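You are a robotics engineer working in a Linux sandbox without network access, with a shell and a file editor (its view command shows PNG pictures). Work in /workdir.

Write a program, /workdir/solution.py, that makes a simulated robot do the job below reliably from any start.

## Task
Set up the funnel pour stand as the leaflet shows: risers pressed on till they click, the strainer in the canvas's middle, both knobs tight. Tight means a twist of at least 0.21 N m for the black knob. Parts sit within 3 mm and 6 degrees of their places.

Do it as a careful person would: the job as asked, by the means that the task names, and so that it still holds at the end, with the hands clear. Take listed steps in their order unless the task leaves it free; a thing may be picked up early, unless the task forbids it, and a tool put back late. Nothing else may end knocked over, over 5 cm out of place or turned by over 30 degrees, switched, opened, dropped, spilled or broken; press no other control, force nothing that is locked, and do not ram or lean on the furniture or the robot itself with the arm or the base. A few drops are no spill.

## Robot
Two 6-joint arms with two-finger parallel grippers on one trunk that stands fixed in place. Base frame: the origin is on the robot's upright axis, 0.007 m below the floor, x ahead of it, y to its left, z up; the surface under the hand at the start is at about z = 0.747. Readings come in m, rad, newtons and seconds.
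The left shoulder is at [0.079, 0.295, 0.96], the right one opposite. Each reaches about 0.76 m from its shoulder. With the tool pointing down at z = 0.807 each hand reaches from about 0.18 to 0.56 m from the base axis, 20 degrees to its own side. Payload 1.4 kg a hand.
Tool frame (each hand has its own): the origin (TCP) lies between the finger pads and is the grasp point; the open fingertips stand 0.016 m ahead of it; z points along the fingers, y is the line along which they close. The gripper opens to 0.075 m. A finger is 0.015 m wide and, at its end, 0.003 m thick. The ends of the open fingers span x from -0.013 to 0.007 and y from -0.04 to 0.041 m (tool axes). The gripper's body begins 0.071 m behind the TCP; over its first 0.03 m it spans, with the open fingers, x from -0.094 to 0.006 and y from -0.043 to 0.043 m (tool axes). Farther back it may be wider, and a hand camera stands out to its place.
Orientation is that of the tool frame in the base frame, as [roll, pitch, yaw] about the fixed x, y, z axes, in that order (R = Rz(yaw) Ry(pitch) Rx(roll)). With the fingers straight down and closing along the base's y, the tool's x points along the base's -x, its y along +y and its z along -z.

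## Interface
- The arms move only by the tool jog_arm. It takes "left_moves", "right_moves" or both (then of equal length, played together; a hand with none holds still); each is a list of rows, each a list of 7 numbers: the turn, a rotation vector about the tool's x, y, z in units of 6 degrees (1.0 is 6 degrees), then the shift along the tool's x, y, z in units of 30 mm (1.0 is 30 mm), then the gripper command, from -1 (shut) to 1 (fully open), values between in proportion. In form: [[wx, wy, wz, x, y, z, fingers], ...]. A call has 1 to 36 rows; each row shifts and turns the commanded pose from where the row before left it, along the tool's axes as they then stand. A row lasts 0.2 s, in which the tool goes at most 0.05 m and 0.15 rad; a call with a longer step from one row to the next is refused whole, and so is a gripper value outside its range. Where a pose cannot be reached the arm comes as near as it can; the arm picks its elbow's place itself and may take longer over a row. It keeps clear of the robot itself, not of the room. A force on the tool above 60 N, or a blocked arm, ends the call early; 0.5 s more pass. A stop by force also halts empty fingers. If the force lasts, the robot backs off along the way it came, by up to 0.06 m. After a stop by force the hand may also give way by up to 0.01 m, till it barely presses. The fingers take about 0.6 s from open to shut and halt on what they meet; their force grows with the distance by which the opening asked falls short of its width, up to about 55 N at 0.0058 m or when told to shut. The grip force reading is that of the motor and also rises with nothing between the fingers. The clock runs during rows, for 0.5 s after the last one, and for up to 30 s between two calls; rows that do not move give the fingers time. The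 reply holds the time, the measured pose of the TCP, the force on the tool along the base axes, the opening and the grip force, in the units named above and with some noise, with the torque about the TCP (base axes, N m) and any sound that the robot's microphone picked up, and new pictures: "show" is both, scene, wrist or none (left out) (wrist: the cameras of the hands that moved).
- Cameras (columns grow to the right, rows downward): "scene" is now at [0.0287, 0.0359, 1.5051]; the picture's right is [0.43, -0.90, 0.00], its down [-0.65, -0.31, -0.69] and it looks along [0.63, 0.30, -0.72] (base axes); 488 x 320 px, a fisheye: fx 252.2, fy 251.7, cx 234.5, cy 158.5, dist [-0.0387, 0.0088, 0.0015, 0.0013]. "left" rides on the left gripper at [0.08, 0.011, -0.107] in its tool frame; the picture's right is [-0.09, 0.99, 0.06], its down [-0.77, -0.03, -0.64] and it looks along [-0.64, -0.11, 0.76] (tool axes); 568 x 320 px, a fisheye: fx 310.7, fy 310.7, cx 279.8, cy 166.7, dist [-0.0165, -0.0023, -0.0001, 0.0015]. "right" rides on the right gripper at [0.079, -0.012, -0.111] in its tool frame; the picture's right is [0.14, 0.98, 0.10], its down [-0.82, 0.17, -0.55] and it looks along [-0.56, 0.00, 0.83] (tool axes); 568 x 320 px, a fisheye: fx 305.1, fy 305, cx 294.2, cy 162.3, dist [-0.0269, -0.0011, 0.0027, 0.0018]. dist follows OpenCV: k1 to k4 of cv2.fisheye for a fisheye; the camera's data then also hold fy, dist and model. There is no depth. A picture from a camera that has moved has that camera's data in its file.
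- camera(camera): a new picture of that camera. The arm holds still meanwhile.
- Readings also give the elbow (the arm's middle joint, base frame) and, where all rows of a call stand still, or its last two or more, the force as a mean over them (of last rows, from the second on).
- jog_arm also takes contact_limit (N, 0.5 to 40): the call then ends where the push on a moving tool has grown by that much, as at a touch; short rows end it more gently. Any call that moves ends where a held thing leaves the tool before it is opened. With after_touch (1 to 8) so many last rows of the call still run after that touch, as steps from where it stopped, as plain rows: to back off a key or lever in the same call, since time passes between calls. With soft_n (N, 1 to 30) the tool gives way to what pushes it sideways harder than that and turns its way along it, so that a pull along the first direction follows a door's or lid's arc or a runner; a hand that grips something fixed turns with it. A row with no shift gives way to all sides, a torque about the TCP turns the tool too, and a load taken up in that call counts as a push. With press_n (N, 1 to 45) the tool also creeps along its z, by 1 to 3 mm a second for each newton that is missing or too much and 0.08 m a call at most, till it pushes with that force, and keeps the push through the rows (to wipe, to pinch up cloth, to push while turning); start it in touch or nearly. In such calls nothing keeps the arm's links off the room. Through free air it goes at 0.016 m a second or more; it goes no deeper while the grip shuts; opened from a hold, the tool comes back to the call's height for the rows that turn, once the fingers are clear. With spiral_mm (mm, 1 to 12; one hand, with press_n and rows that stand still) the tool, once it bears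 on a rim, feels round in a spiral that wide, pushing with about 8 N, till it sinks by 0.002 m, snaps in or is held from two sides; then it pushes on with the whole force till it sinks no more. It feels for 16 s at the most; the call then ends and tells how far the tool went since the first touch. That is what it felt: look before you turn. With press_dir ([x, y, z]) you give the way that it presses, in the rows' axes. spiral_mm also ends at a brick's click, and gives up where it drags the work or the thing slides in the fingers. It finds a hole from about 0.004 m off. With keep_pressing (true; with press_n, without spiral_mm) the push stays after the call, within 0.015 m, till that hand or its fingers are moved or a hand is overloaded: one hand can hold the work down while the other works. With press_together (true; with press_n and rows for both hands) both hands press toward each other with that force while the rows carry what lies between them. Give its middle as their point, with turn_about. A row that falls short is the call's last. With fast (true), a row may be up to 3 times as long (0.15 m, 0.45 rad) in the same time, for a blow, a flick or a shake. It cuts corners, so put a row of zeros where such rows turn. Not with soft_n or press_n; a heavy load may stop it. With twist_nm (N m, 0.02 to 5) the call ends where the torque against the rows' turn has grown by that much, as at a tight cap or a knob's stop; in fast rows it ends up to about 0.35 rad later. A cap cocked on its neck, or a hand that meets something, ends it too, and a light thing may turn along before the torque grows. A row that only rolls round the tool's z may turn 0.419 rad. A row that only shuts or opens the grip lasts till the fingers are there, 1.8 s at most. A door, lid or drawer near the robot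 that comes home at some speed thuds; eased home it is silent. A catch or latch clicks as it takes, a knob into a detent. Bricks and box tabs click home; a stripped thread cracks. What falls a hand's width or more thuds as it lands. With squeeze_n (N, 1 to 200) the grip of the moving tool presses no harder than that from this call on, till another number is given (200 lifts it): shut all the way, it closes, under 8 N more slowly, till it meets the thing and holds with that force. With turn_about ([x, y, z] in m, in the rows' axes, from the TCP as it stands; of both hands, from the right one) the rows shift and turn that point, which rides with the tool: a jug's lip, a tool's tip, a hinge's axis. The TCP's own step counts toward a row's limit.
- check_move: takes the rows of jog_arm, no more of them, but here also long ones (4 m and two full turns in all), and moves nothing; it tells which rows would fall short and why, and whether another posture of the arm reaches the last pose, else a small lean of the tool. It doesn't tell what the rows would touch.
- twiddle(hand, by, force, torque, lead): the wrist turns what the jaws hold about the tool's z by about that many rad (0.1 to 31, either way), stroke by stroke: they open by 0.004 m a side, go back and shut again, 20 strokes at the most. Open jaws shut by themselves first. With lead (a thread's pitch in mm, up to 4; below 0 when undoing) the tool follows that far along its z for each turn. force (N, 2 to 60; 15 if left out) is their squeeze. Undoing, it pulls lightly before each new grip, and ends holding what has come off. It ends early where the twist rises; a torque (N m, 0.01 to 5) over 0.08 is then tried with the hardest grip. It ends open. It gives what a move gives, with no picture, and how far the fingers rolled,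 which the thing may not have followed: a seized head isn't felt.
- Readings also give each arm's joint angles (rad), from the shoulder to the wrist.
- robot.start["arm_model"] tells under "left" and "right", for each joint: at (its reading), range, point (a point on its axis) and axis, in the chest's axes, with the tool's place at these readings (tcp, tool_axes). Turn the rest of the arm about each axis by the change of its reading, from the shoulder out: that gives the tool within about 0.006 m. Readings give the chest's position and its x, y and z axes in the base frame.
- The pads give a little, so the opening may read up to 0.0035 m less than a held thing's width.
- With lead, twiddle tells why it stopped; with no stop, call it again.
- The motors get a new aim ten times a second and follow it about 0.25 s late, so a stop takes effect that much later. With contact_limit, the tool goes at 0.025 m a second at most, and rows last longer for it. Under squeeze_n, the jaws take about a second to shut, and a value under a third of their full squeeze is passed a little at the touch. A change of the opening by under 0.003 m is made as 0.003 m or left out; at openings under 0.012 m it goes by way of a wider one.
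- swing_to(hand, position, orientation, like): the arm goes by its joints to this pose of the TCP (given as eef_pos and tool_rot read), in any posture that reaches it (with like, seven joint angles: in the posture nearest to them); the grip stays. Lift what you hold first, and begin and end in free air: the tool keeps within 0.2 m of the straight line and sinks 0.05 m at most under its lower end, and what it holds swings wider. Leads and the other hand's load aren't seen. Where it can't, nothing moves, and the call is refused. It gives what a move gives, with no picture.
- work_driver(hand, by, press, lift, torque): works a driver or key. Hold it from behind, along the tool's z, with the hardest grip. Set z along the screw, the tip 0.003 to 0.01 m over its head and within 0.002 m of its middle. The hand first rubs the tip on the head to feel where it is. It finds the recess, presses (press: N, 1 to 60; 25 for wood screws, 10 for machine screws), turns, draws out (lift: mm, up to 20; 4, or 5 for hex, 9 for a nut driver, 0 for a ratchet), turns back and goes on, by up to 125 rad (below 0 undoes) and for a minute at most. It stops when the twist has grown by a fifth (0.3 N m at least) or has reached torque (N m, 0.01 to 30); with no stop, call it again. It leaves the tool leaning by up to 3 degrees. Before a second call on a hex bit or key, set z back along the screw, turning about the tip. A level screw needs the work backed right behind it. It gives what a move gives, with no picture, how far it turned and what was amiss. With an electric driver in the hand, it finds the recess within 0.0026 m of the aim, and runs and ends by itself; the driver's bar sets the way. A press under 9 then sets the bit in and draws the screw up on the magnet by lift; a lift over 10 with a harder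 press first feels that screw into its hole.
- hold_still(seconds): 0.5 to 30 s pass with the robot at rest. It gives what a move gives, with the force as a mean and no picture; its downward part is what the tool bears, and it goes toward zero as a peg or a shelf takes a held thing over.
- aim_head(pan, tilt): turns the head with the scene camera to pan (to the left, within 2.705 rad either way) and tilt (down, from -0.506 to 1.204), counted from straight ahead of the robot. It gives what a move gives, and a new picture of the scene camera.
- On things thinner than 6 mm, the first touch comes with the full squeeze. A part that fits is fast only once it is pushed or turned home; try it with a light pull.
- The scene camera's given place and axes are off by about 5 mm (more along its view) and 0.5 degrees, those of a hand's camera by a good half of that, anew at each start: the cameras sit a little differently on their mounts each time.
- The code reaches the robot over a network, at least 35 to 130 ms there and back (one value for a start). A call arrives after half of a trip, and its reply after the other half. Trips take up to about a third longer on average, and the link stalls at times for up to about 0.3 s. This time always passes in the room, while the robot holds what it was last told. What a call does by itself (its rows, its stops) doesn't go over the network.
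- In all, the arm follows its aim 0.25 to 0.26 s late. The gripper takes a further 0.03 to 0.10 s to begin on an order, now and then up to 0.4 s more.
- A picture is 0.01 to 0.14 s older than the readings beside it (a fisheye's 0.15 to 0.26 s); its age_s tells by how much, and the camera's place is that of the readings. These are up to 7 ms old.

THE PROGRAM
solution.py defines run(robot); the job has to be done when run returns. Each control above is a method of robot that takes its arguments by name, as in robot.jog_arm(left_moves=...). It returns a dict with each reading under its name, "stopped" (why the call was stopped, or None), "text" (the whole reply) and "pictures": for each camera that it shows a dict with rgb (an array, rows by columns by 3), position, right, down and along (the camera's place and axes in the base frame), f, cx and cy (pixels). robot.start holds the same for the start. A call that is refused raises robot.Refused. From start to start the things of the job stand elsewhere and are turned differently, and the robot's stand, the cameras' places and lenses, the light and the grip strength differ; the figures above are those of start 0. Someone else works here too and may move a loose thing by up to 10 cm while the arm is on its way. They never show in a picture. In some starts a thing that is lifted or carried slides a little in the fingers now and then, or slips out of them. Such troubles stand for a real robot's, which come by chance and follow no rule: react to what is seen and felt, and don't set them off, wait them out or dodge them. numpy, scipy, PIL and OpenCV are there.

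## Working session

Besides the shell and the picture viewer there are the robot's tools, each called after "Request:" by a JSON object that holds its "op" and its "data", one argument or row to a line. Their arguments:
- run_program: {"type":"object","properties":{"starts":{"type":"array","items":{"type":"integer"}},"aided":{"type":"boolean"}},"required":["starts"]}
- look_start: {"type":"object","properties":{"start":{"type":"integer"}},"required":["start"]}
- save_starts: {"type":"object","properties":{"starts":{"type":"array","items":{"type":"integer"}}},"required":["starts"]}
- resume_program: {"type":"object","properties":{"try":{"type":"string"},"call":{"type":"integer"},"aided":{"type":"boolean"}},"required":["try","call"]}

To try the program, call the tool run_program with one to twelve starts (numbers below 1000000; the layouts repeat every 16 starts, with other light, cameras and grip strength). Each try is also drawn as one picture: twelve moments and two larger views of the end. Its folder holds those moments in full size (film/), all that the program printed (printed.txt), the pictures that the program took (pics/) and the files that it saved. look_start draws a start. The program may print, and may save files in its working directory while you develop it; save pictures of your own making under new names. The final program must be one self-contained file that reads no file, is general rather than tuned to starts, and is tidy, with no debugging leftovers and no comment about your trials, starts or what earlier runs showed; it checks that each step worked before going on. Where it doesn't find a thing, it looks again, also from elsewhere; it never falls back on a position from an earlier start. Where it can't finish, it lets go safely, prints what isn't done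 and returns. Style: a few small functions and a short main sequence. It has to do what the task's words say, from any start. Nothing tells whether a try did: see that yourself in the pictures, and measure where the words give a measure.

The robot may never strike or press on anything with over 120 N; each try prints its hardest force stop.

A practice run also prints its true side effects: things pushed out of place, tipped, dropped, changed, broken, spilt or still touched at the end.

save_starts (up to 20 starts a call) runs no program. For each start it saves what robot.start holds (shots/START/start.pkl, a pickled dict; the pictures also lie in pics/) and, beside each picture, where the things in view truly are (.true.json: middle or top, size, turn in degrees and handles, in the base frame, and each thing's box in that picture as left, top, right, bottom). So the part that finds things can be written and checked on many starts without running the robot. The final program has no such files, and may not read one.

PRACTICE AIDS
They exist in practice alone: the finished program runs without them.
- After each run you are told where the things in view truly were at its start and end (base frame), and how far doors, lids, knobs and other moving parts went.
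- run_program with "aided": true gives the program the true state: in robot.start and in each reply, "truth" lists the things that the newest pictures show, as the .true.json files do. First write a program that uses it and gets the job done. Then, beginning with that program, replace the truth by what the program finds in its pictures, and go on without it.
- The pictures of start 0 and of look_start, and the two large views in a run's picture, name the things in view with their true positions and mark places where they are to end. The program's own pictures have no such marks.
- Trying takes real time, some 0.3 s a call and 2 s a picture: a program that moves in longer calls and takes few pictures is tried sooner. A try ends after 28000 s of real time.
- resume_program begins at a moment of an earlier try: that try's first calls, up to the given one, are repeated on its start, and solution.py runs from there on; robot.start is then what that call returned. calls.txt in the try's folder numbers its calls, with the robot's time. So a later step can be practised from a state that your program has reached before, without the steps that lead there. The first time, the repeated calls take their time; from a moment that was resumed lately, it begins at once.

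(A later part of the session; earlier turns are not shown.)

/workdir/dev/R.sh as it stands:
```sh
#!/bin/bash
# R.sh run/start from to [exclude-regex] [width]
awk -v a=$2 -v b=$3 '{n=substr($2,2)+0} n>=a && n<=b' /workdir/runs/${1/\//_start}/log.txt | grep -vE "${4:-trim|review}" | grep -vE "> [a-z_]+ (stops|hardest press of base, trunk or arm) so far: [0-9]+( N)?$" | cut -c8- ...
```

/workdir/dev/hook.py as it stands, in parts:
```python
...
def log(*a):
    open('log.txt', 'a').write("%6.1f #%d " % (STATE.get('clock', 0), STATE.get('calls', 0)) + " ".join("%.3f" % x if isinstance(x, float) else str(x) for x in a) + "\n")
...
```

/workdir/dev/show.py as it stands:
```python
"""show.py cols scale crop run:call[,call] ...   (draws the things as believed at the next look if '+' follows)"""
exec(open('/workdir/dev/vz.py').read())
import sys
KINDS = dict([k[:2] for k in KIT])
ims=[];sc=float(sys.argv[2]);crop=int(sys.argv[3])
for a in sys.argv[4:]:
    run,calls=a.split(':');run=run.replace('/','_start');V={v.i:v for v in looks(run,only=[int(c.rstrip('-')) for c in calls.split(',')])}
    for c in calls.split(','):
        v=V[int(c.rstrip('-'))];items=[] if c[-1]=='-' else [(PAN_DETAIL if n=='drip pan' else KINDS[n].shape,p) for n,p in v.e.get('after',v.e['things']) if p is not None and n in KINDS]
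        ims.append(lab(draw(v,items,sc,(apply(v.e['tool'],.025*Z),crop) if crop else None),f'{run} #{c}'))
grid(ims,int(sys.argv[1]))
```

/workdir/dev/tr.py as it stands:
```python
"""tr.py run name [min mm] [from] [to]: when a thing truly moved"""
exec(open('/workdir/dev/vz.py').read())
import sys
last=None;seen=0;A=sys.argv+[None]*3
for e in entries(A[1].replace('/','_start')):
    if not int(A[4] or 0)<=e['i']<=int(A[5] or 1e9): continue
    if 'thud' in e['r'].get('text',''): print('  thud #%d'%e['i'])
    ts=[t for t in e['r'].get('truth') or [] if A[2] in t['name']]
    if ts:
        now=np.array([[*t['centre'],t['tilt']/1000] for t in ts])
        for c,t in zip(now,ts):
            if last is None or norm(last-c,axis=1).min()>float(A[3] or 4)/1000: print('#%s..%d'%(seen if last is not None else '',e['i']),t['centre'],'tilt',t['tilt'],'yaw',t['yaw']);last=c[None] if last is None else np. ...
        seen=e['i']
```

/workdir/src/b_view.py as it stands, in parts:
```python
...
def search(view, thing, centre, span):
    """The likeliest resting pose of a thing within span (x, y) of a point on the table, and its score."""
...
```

```bash
cd /workdir && dev/R.sh 066/64 1552 1890 'trim|review|cross|anchor|hunt|  > ' 170 | awk 'NR<=62'; python3 dev/tr.py 066/64 "white funnel" 12 | tail -20
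```

```text
#1554 locate white funnel 0.468 (([-3.5, -0.7, 1.4]), ([0., 0., 1.]))
#1554 plan white funnel take [0. 0.3] put [17. 0.1] total 1.517 spot 0 arm 1 grip 20 1.245 [-0.2 -0.4 -0.9] [0.3 0.4 -0.9] [0.5 0.2 0.9]
#1558 refit white funnel 0.588 [2.8 3.5 -0.7 -0.3 0.3 -25.4]
#1561 refit white funnel 0.587 [-1.7 -1.2 -1.3 0.2 -0.2 -9.9]
#1572 at grasp [-0.5 0. 1.6 6.1 -22.8 1.1]
#1573 gripped 0.046 0.044
#1575 hold 0.477 [0.8 0. -7.6 1.9 -42.8 3. ]
#1575 plan white funnel take [inf 0.] put [17. 0.1] total 0.599 spot 0 arm 1 grip 33 0.000 [-0.3 -0.4 -0.9] [0.3 0.5 -0.8] [0.5 0.2 0.9]
#1575 SNAP holding white funnel
#1578 watch 13 4 9.989 13.157 -0.546
#1581 side 0.384 [-2.5 3.7 4.1 -0.4 -1.4 -0.3]
#1582 hold 0.596 [0. 0. 0.3 -1.1 4.1 2.3]
#1582 line [0.4 -0.3 63.3 9.7 -5.2 -5. ]
#1584 side 0.430 [-2.7 4.4 4.4 0.1 -0.6 0.1]
#1585 hold 0.608 [0.2 0. 0.1 -1.8 3.9 2.3]
#1585 line [0.2 -0.2 47. -11.2 8.4 0.7]
#1597 felt [0. 0. 0.] [-0. 2.5 2. -5.3 15.9 8.3] TRUE [-1. 3. 115.] tilt 1 yaw 105 ERR [1.5 -0.3 2. ]
#1598 side 0.364 [19.2 4.5 10.9 0.3 418.4 0.1]
#1599 hold 0.514 [-1. -0.1 -2.8 0.4 -130.7 -3.2]
#1599 tapped [0. 0. 0.] [-15.8 11.3 10.1 137.1 266.8 9.7] TRUE [-1. 3. 115.] tilt 1 yaw 105 ERR [-6.1 3.9 8.6]
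#1601 side 0.347 [31.1 6. 1.8 0.6 688.8 -0. ]
#1602 hold 0.219 [-0. -1.2 -1.1 13.1 -38.3 3.5]
#1612 felt [0. 0. 0.] [-11.3 1.1 25.6 44.5 45.4 12.1] TRUE [2. -6. 141.] tilt 43 yaw 97 ERR [-11.8 5.6 -0.5]
#1613 side 0.384 [-33.8 3.3 4.2 1.2 -786.2 0.2]
#1614 hold 0.526 [-3.2 -0.1 0.1 12.5 40.7 0.3]
#1614 tapped [0. 0. 0.] [18.1 -15.9 34.9 -330. -600.7 -6.3] TRUE [2. -6. 141.] tilt 43 yaw 97 ERR [-2.2 0.2 1.5]
#1616 side 0.416 [-4.7 4. -0.7 2. -167.6 1.1]
#1617 hold 0.469 [-0.5 0. 0.2 -2.5 25. 2.8]
#1629 tapped [3.7 2.1 0. ] [-14.5 10.2 52.4 53.8 66. -0.8] TRUE [-4. 1. 164.] tilt 16 yaw 104 ERR [-8.3 7.4 3.3]
#1631 side 0.327 [-7. 0.6 -3.2 0.9 -159.5 0.7]
#1632 hold 0.546 [-2.9 -0.2 0. 2.6 -38.4 1.7]
#1649 tapped [-3.7 -2.1 0. ] [-11. 1.1 41. 48.8 74.2 8.3] TRUE [-4. -0. 148.] tilt 5 yaw 106 ERR [-4.5 -0.5 7.8]
#1651 side 0.384 [-0.3 1.8 1.2 0.4 -1.5 0.3]
#1652 hold 0.604 [-1.6 -0.1 -1.9 1.3 -39.1 2. ]
#1669 tapped [3.7 -2.1 0. ] [10.1 9.5 44. 117. 45.5 6.7] TRUE [13. 6. 150.] tilt 5 yaw 106 ERR [-1.4 -0.3 8.7]
#1671 side 0.344 [-16.1 6.6 -29.2 0.6 -792.4 1. ]
#1672 hold 0.306 [-2.2 -0.1 0.3 -0.4 69.4 4.6]
#1695 tapped [-3.7 2.1 0. ] [11.4 4.7 65.6 64.3 -62.4 -66. ] TRUE [1. 7. 178.] tilt 33 yaw 100 ERR [8.3 -4.3 2.4]
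#1697 side 0.355 [-1.4 -2.9 -7. -0. -101.9 -0.8]
#1698 hold 0.305 [-0.2 0.2 2.7 -2. 70. -4.4]
#1732 tapped [-0. -4.2 0. ] [14.7 14.6 79.3 35.6 -8.3 -92.7] TRUE [-0. 26. 187.] tilt 37 yaw 96 ERR [14.4 -12.6 7.3]
#1734 side 0.225 [-2.3 5.3 19. 0.2 312. 1. ]
#1735 hold 0.326 [1.2 0.7 1.8 3.1 117.6 -15.2]
#1744 tapped [0. 4.2 0. ] [2.2 11.3 68.7 119. 4.5 -35.4] TRUE [-11. 17. 181.] tilt 34 yaw 101 ERR [13.3 -9.7 2.5]
#1746 side 0.000 [0. -0. -0. -0. -0. 0.]
#1747 hold 0.338 [-0.1 0.1 2.2 12.9 34.1 -4.7]
#1766 tapped [7.4 3.1 0. ] [-1. 9.7 62.7 18.6 -18.9 4.7] TRUE [-13. 18. 167.] tilt 23 yaw 104 ERR [11.3 -8.9 10.6]
#1768 side 0.148 [12.3 2.6 36.9 0. 785.3 0. ]
#1769 hold 0.358 [0.5 0.9 11.4 -0.1 262.1 1.5]
#1775 tapped [-7.4 3.1 0. ] [-2.3 -6.1 37.7 8.7 -14.9 4.8] TRUE [-9. -2. 145.] tilt 8 yaw 105 ERR [6.2 -4.4 7.7]
#1777 side 0.343 [-6.2 9.6 -0.9 1.4 -172.4 3.5]
#1778 hold 0.363 [1.1 0.1 9.9 -0.4 193.8 -1.8]
#1785 tapped [3.1 -7.4 0. ] [7.5 4.1 35.9 0.2 -4.5 4.5] TRUE [1. 7. 144.] tilt 7 yaw 106 ERR [6.4 -2.9 6.9]
#1787 side 0.300 [-4.5 10.5 1.4 1.4 -115.4 3. ]
#1788 hold 0.528 [-0. 0.1 1.1 1.1 10.6 -3.7]
#1794 tapped [3.1 7.4 0. ] [-6.5 5.1 37.9 21.7 24. 4.3] TRUE [-10. 7. 147.] tilt 8 yaw 105 ERR [4.3 -2.7 5.8]
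#1796 side 0.293 [-4.5 10.3 -1.3 1.4 -169.7 3.4]
#1797 hold 0.601 [-0.5 -0.6 6.8 4. 64.2 -9.6]
#1805 felt [-7.4 -3.1 0. ] [3.2 -6.6 26.5 -7.8 7.4 8.5] TRUE [2. -3. 139.] tilt 3 yaw 105 ERR [1.4 -3.3 2.5]
#1806 side 0.352 [12.7 9.2 27.8 1. 527. 1. ]
#1807 hold 0.568 [1.4 -0.1 -0.7 5.6 -78.1 -6.7]
#1807 tapped [-7.4 -3.1 0. ] [-21.9 10.8 28.6 221.2 389.3 9. ] TRUE [2. -3. 139.] tilt 3 yaw 105 ERR [-11.4 6.8 1.3]
#1620..1621 [0.503, 0.182, 0.934] tilt 16 yaw 12.0
#1623..1624 [0.505, 0.195, 0.936] tilt 15 yaw 15.0
#1629..1630 [0.502, 0.204, 0.956] tilt 14 yaw 14.0
#1636..1637 [0.502, 0.179, 0.928] tilt 6 yaw 14.0
#1652..1653 [0.513, 0.195, 0.93] tilt 4 yaw 15.0
#1672..1673 [0.506, 0.195, 0.953] tilt 30 yaw 13.0
#1695..1696 [0.513, 0.201, 0.978] tilt 32 yaw 13.0
#1698..1699 [0.522, 0.191, 0.965] tilt 37 yaw 9.0
#1732..1733 [0.53, 0.193, 0.98] tilt 37 yaw 7.0
#1742..1743 [0.522, 0.203, 0.962] tilt 34 yaw 10.0
#1744..1745 [0.519, 0.223, 0.964] tilt 31 yaw 15.0
#1763..1764 [0.52, 0.198, 0.951] tilt 26 yaw 12.0
#1766..1767 [0.52, 0.212, 0.952] tilt 23 yaw 14.0
#1769..1770 [0.5, 0.205, 0.927] tilt 8 yaw 15.0
#1815..1816 [0.507, 0.18, 0.925] tilt 23 yaw 11.0
#1825..1826 [0.493, 0.188, 0.92] tilt 30 yaw 9.0
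#1835..1836 [0.49, 0.171, 0.936] tilt 70 yaw -14.0
#1846..1847 [0.491, 0.171, 0.919] tilt 71 yaw -14.0
#1850..1851 [0.489, 0.171, 0.905] tilt 71 yaw -15.0
#2182..2183 [0.358, 0.141, 0.78] tilt 180 yaw 20.0
```

```bash
cd /workdir && python3 - <<'E'
import glob,re,numpy as np
S={}
for d in sorted(glob.glob('/workdir/runs/05[6-8]_start*')+glob.glob('/workdir/runs/066_start*')):
    L=open(d+'/log.txt').read().split('\n');held='';n=0
    for i,l in enumerate(L):
        m=re.search(r'SNAP holding (\w+)',l)
        if m:held=m.group(1);n=0
        m=re.search(r'#(\d+) side (\S+) \[(.*)\]',l)
        if m:
            g=list(map(float,m.group(3).split()));s=float(m.group(2));S.setdefault(held,[]).append(s)
            if abs(g[4])>175 and s>.32:
                n+=1
                if n>2:continue
                nx=[x for x in L[i+1:i+7]];err=[re.search(r'tilt \d+.*ERR.*',x).group(0) for x in nx if 'ERR' in x][:1];h=[re.sub(' +',' ',x[x.index('hold'):]) for x in nx if ' hold ' in x][:1]
                print(d[14:],m.group(1),held,s,int(g[4]),re.sub(' +',' ',str(err)),h)
for k in S:print(k,len(S[k]),np.percentile(S[k],[2,5,10,50]).round(2))
E
```

```text
057_start26 1804 purple 0.348 675 ['tilt 2 yaw 102 ERR [-10. 14.3 8.2]'] ['hold 0.406 [ -2.6 -0.6 0.1 -12.2 -50.5 5.9]']
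057_start26 1807 purple 0.423 529 ['tilt 2 yaw 102 ERR [-13.7 18.9 9.6]'] ['hold 0.194 [ -3.6 0. -0.7 2.4 -81.8 7.6]']
057_start48 1618 white 0.354 369 ['tilt 10 yaw 103 ERR [ 4.7 -3.8 -4.6]'] ['hold 0.471 [ -2.5 0.1 -3.6 -0.7 -149.6 -0.1]']
057_start48 1650 white 0.336 -211 ['tilt 0 yaw 104 ERR [ 0.5 -5.6 3.1]'] ['hold 0.663 [ 0.6 -0.1 0.7 2.8 62.4 0.6]']
057_start48 1714 teal 0.333 369 ['tilt 2 yaw 120 ERR [-8.4 2.9 6.9]'] ['hold 0.504 [ -3.5 -0.4 -1.7 5.7 -109.7 3.9]']
058_start35 1697 purple 0.327 -587 ['tilt 2 yaw 45 ERR [24.4 19.2 5.5]'] ['hold 0.471 [ 4.9 0.6 12. -10.3 360.4 -7.9]']
058_start35 1708 purple 0.535 180 ['tilt 11 yaw 45 ERR [8.8 2. 3.1]'] ['hold 0.735 [ 0.7 0.1 0.5 0.2 -41.7 0.6]']
058_start50 2135 purple 0.338 -786 ['tilt 3 yaw -17 ERR [ 6.1 14.1 6.1]'] ['hold 0.313 [-0. 0.2 2.1 8.2 31.5 14.6]']
066_start64 1598 white 0.364 418 ['tilt 1 yaw 105 ERR [-5.2 3.4 6.2]'] ['hold 0.514 [ -1. -0.1 -2.8 0.4 -130.7 -3.2]']
066_start64 1601 white 0.347 688 ['tilt 2 yaw 106 ERR [-11.5 8.3 14.4]'] ['hold 0.219 [ -0. -1.2 -1.1 13.1 -38.3 3.5]']
riser 538 [0.42 0.44 0.45 0.52]
canvas 138 [0.55 0.59 0.61 0.64]
strainer 193 [0.09 0.26 0.37 0.52]
post 266 [0.41 0.43 0.44 0.5 ]
bridge 301 [0.36 0.52 0.53 0.6 ]
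knob 204 [0.   0.   0.32 0.47]
purple 214 [0.   0.25 0.33 0.48]
white 166 [0.29 0.3  0.35 0.48]
teal 111 [0.38 0.43 0.47 0.57]
```

```bash
cd /workdir && python3 dev/show.py 3 1 0 066/64:1584,1598-,1599- 066/70:483-,487,498; dev/R.sh 066/70 477 560 'trim|review|cross|anchor|  > ' 170 | head -24; python3 dev/tr.py 066/70 riser 12 470 600
```

```text
#479 locate riser 0.595 (([1.4, 0.2, 0. ]), ([-0.6, 0.8, -0. ]))
#479 plan riser take [10.1 inf] put [inf 0.] total 23.964 spot 16 arm 0 grip 38 10.081 [0.6 0.4 -0.7] [0.2 -0.1 -1. ] [0.3 -0. 0.8]
#484 refit riser 0.610 [-6.7 4.9 -5.4 -1. -0.8 -10. ]
#487 refit riser 0.000 [0. 0. 0. 0. 0. 0.]
#487 SETBACK riser the riser isn't where it was seen
#492 stand 0.558 0.557 [-3.8 2. 3.1 3.1 -9.1 3.8] False
#495 locate riser 0.557 (([-4.4, -2.5, 5.4]), ([-0.6, 0.8, -0. ]))
#495 plan riser take [10.5 inf] put [inf 0.] total 24.375 spot 16 arm 0 grip 38 10.491 [0.6 0.4 -0.7] [0.2 -0.1 -1. ] [0.3 -0. 0.8]
#498 refit riser 0.000 [0. 0. 0. -0. 0. -0.]
#498 SETBACK riser the riser isn't where it was seen
#503 stand 0.561 0.560 [-3.9 1.6 3.4 3.4 -8.7 2.4] False
#506 locate riser 0.554 (([0.5, -1.3, 0. ]), ([-0.6, 0.8, -0. ]))
#506 plan riser take [11.7 inf] put [inf 0.] total 25.632 spot 16 arm 0 grip 38 11.749 [0.6 0.4 -0.7] [0.2 -0.1 -1. ] [0.3 -0. 0.8]
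#509 refit riser 0.218 [-3. 4.1 -0.3 -0.1 -0.1 5.1]
#509 SETBACK riser the riser isn't where it was seen
#514 stand 0.560 0.559 [-3.6 1.5 3.1 3.4 -9.3 2.8] False
#517 locate riser 0.553 (([-0.6, 0.7, -0. ]), ([-0.6, 0.8, -0. ]))
#517 plan riser take [12.2 inf] put [inf 0.] total 26.077 spot 16 arm 0 grip 38 12.193 [0.6 0.4 -0.7] [0.2 -0.1 -1. ] [0.3 -0. 0.8]
#520 refit riser 0.011 [-0.4 -0.4 -0.5 -0. -0. 0.7]
#520 SETBACK riser the riser isn't where it was seen
#525 stand 0.561 0.560 [-3.8 1.6 3.3 3.2 -8.9 2.3] False
#528 locate riser 0.525 (([0.4, -0.5, 0. ]), ([-0.6, 0.8, -0. ]))
#528 plan riser take [11.9 inf] put [inf 0.] total 25.816 spot 16 arm 0 grip 38 11.933 [0.6 0.4 -0.7] [0.2 -0.1 -1. ] [0.3 -0. 0.8]
#531 refit riser 0.006 [0.1 -0.1 0. 0. 0. -1.5]
#..470 [0.55, 0.223, 0.766] tilt 0 yaw 103.0
#0..470 [0.47, 0.199, 0.767] tilt 0 yaw 124.0
#0..470 [0.525, 0.303, 0.766] tilt 0 yaw 116.0
#0..470 [0.645, -0.116, 0.753] tilt 91 yaw 124.0
#580..581 [0.651, -0.114, 0.766] tilt 90 yaw -156.0
#581..582 [0.648, -0.115, 0.799] tilt 90 yaw -129.0
#583..584 [0.336, -0.034, 0.801] tilt 89 yaw -33.0
#586..587 [0.334, -0.035, 0.773] tilt 89 yaw -34.0
#589..590 [0.334, -0.038, 0.759] tilt 90 yaw -31.0Traceback (most recent call last):
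  File "/workdir/dev/show.py", line 9, in <module>
    v=V[int(c.rstrip('-'))];items=[] if c[-1]=='-' else [(PAN_DETAIL if n=='drip pan' else KINDS[n].shape,p) for n,p in v.e.get('after',v.e['things']) if p is not None and n in KINDS]
      ~^^^^^^^^^^^^^^^^^^^^
KeyError: 483
```

View /tmp/m.png

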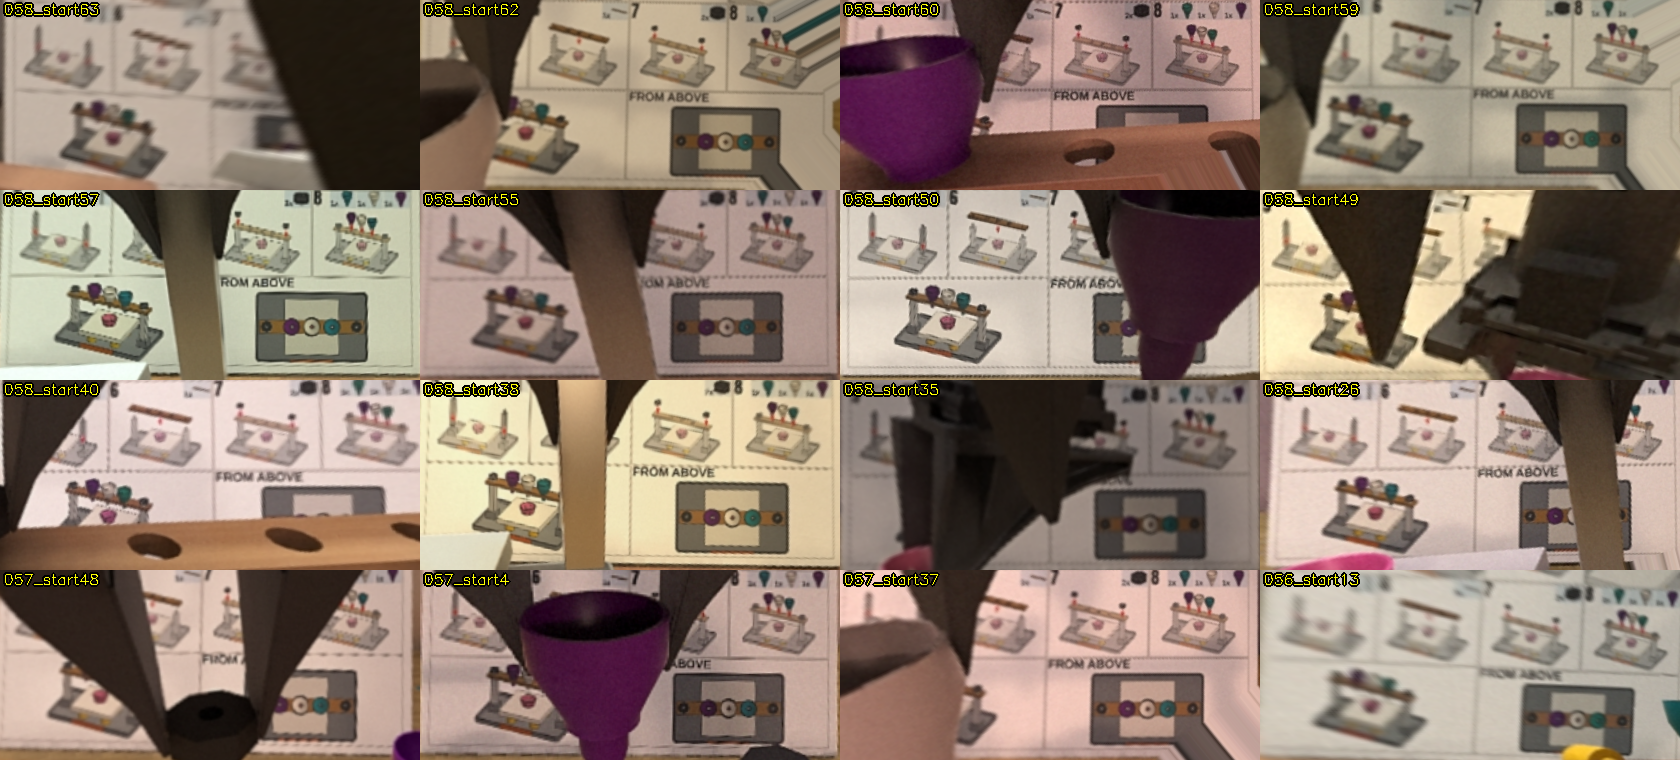

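```bash
cd /workdir && python3 dev/show.py 3 1 0 066/64:1584,1598-,1599- 066/70:479,487,498; grep "funnel stand" runs/066_start70/log.txt | head -12 | cut -c1-150
```

```text
  13.1 #6 survey funnel stand 0.561 [ 0.5 -0.1  0.8] [-0.  0.  1.]
 159.3 #58   review funnel stand 0.177 [-13.2 -10.4   2.3]
 164.4 #61   review funnel stand 0.491 [ 2.2 -4.2  6.6]
 202.0 #82   review funnel stand 0.216 [-0.   6.1 -6. ]
 206.1 #85   review funnel stand 0.459 [-3.6 -0.6  4.3]
1685.1 #858   review funnel stand 0.524 [-0.9 -2.1 -7. ]
1889.4 #977   review funnel stand 0.535 [ 2.5  0.9 -0.9]
1916.5 #988   review funnel stand 0.404 [-4.8  9.7 -2.8]
2364.4 #1239   review funnel stand 0.238 [ 8.8 -0.2  0.1]
3229.3 #1685   review funnel stand 0.523 [ 1.4 -6.1  4.3]
```

View /tmp/m.png

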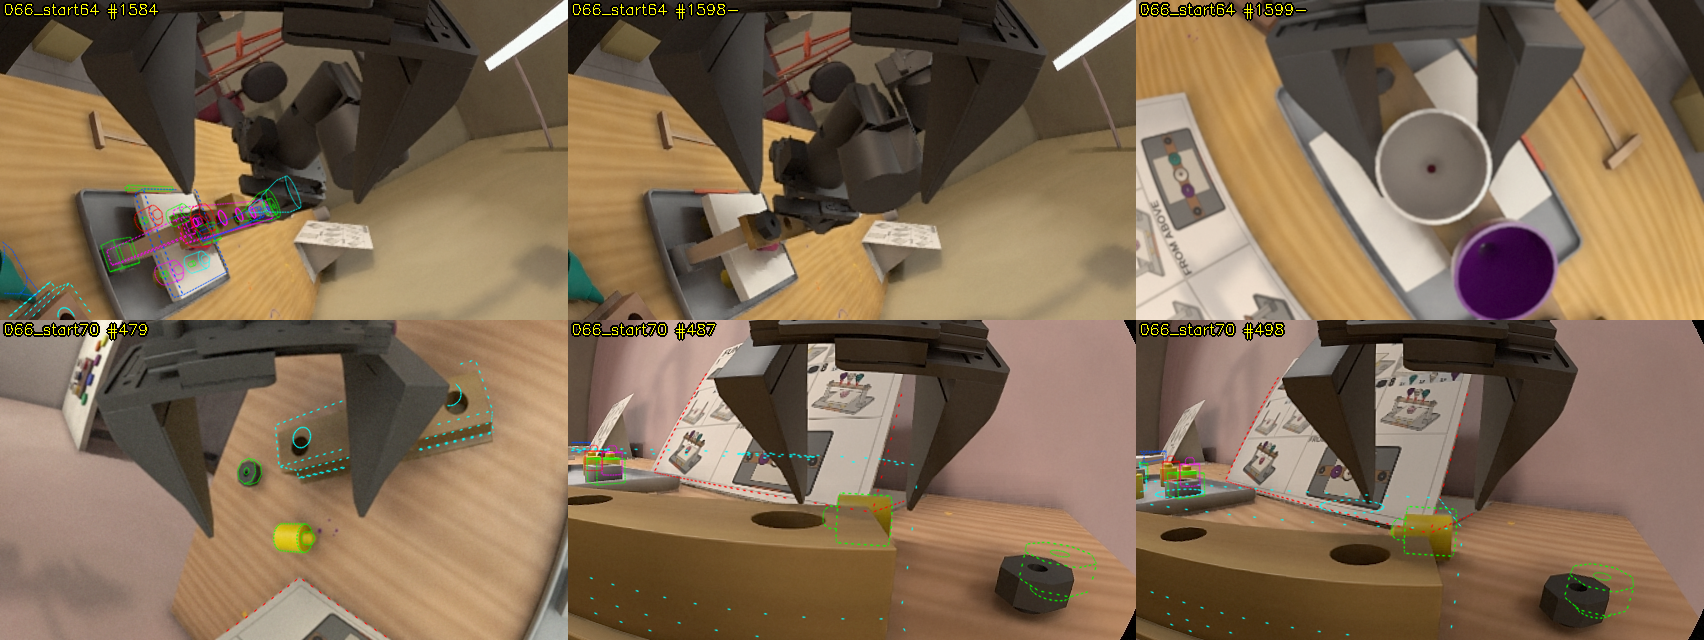

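```bash
cd /workdir && diff -rq src /tmp/src_bak9; dev/R.sh 066/70 536 585 'trim|review|cross|anchor|  > ' 170; python3 dev/tr.py 066/70 "funnel stand" 3 | tail -3; dev/R.sh 066/70 974 992 'trim|cross|anchor|  > ' 170; grep -h " sway " runs/066_start{72,75,68,69,70}/log.txt | sed -E 's/ +/ /g; s/tilt [0-9]+ yaw -?[0-9]+ ERR \[[^]]*\]//g' | cut -c8-120
```

```text
#536 stand 0.560 0.559 [-3.8 1.5 3.3 3.5 -8.9 2.5] False
#539 locate riser 0.531 (([0.3, 0. , 0. ]), ([-0.6, 0.8, -0. ]))
#539 plan riser take [10.8 inf] put [inf 0.] total 24.656 spot 16 arm 0 grip 38 10.773 [0.6 0.4 -0.7] [0.2 -0.1 -1. ] [0.3 -0. 0.8]
#542 refit riser 0.206 [-2.7 4.1 -0.1 -0.1 -0.1 -6.5]
#542 SETBACK riser the riser isn't where it was seen
#547 stand 0.561 0.560 [-3.8 1.6 3.3 3.4 -9. 2.6] False
#550 locate riser 0.540 (([-0.8, 0.6, -0. ]), ([-0.6, 0.8, -0. ]))
#550 plan riser take [11.3 inf] put [inf 0.] total 25.217 spot 16 arm 0 grip 38 11.333 [0.4 0.3 -0.9] [0.2 -0.1 -1. ] [0.3 -0. 0.8]
#553 refit riser 0.593 [2.1 2.9 -5.8 -1.2 -1. -5.9]
#556 refit riser 0.646 [0.6 -0.5 -0.4 1.1 0.8 -11.3]
#571 table 0.736 -5.513
#580 at grasp [-1.5 -0.2 1.1 4.9 -24.4 -0.6]
#581 gripped 0.039 0.039
#583 hold 0.666 [-4.8 -0.1 -1.4 0.4 -8.3 2.1]
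#583 plan riser take [0. inf] put [inf 0.] total 13.862 spot 16 arm 0 grip 39 0.000 [0.6 0.4 -0.7] [0.2 -0.1 -1. ] [0.3 -0. 0.8]
#..15 [0.512, -0.097, 0.756] tilt 0 yaw -49.0
#977 review funnel stand 0.535 [2.5 0.9 -0.9]
#977 locate post 0.718 (([1.9, -1.4, -3. ]), ([0.5, 0.9, -0. ]))
#977 plan post take [0. 0.] put [inf 0.] total 2.418 spot 0 arm 1 grip 90 1.434 [-0.3 -0.5 -0.8] [0.2 -0.8 -0.6] [0.5 0.4 0.8]
#980 refit post 0.070 [-5.5 1. 1.7 0.8 -0.9 -23.3]
#980 SETBACK post the post isn't where it was seen
#985 stand 0.537 0.537 [-7.4 3.3 6.1 2.8 -2.9 6.3] False
#988 review funnel stand 0.404 [-4.8 9.7 -2.8]
#988 locate post 0.657 (([12.4, 82.3, 0.2]), ([0.5, 0.9, -0. ]))
#991 review bridge 0.638 [-0.3 -1.5 1.5]
#991 locate post 0.586 (([1.9, 1.7, 0.1]), ([0.5, 0.9, -0. ]))
#991 plan post take [0.3 0. ] put [inf 0.] total 6.165 spot 0 arm 1 grip 91 2.055 [-0.2 -0.4 -0.9] [0.3 -0.8 -0.5] [0.5 0.4 0.8]
#1548 sway 0.525 0.557 -0.456 TRUE [ 1. 1. 133.]  TRUE [-56. 1. 115.] 
#1599 sway 0.557 0.534 -1.160 TRUE [ 1. -0. 133.]  TRUE [ 0. 1. 115.] 
#1610 sway 0.555 0.535 -0.848 TRUE [ 1. -0. 133.]  TRUE [ 0. 1. 115.] 
#1691 sway 0.543 0.473 -0.738 TRUE [ 1. 1. 133.]  TRUE [ 57.1 3. 116. ] 
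#1493 sway 0.510 0.520 2.229 TRUE [ 0.2 4. 133. ]  TRUE [-54.8 4.9 116. ] 
#1504 sway 0.494 0.519 1.321 TRUE [ 0.2 3. 133. ]  TRUE [-55.9 3.9 116. ] 
#1514 sway 0.500 0.522 0.673 TRUE [ 0.1 2. 133. ]  TRUE [-55.9 2.9 116. ] 
#1570 sway 0.583 0.565 2.115 TRUE [ 0.1 2. 133. ]  TRUE [ 0.2 3. 116. ] 
#1580 sway 0.573 0.544 0.036 TRUE [ 0.1 1. 133. ]  TRUE [ 0.1 1. 116. ] 
#1644 sway 0.581 0.562 0.914 TRUE [ 0.1 1. 133. ]  TRUE [ 55.2 2.1 115. ] 
#1470 sway 0.485 0.498 -1.541 TRUE [ 1. 0.1 133. ]  TRUE [-54.3 -0.6 115. ] 
#1481 sway 0.483 0.488 2.263 TRUE [ 1. 0.1 133. ]  TRUE [-54.3 -0.6 115. ] 
#1491 sway 0.478 0.495 -1.651 TRUE [ 1.1 -0.9 133. ]  TRUE [-54.2 -1.6 116. ] 
#1500 sway 0.485 0.488 -1.100 TRUE [ 1. 0.1 133. ]  TRUE [-54.3 -0.6 115. ] 
#1574 sway 0.480 0.496 -1.693 TRUE [ 1.1 -0.9 133. ]  TRUE [ 2.2 -1.7 116. ] 
#1582 sway 0.475 0.489 -1.332 TRUE [ 1. 0.1 133. ]  TRUE [ 1. 0.1 118. ] 
#1590 sway 0.468 0.509 -0.254 TRUE [ 1. 0.1 133. ]  TRUE [ 0.9 1.1 118. ] 
#1648 sway 0.458 0.481 -3.060 TRUE [ 1.1 -0.9 133. ]  TRUE [ 57.7 -2. 116. ] 
#1659 sway 0.451 0.503 -1.624 TRUE [ 1. 0.1 133. ]  TRUE [ 58.5 -0.9 116. ] 
#1667 sway 0.447 0.498 -1.303 TRUE [ 0.9 1.1 133. ]  TRUE [ 57.4 -0. 116. ] 
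#1678 sway 0.447 0.484 -0.621 TRUE [ 0.9 1.1 133. ]  TRUE [ 58.3 1.1 116. ] 
#1531 sway 0.555 0.506 0.355 TRUE [ 0.1 1. 133. ]  TRUE [-56.2 1.9 116. ] 
#1600 sway 0.522 0.551 1.873 TRUE [ 0.2 2. 133. ]  TRUE [ 1.4 2.9 116. ] 
#1609 sway 0.518 0.561 0.688 TRUE [ 0. 0. 133.]  TRUE [ 1.1 0.9 116. ] 
#1668 sway 0.533 0.523 1.060 TRUE [ 0.1 1. 133. ]  TRUE [ 55.6 1.2 116. ] 
#1679 sway 0.534 0.523 0.184 TRUE [ 0.1 1. 133. ]  TRUE [ 55.6 1.2 116. ] 
#1725 sway 0.548 0.650 1.487 TRUE [ 0.6 1.9 134. ]  TRUE [-56.7 2.7 116. ] 
#1730 sway 0.538 0.641 0.834 TRUE [ 0.3 1. 134. ]  TRUE [-55.7 2.4 116. ] 
#1784 sway 0.503 0.588 1.549 TRUE [ 0.6 1.9 134. ]  TRUE [ 1.8 2.6 116. ] 
#1792 sway 0.509 0.591 -1.938 TRUE [ 0. 0. 133.]  TRUE [ 1.5 1.6 116. ] 
#1799 sway 0.506 0.588 1.054 TRUE [ 0.3 1. 134. ]  TRUE [ 1.8 2.6 116. ] 
#1805 sway 0.501 0.593 0.532 TRUE [ 0.3 1. 133. ]  TRUE [ 1.5 1.6 116. ] 
#1854 sway 0.467 0.530 0.206 TRUE [ 0.3 1. 133. ]  TRUE [ 56.9 1.4 116. ] 
```

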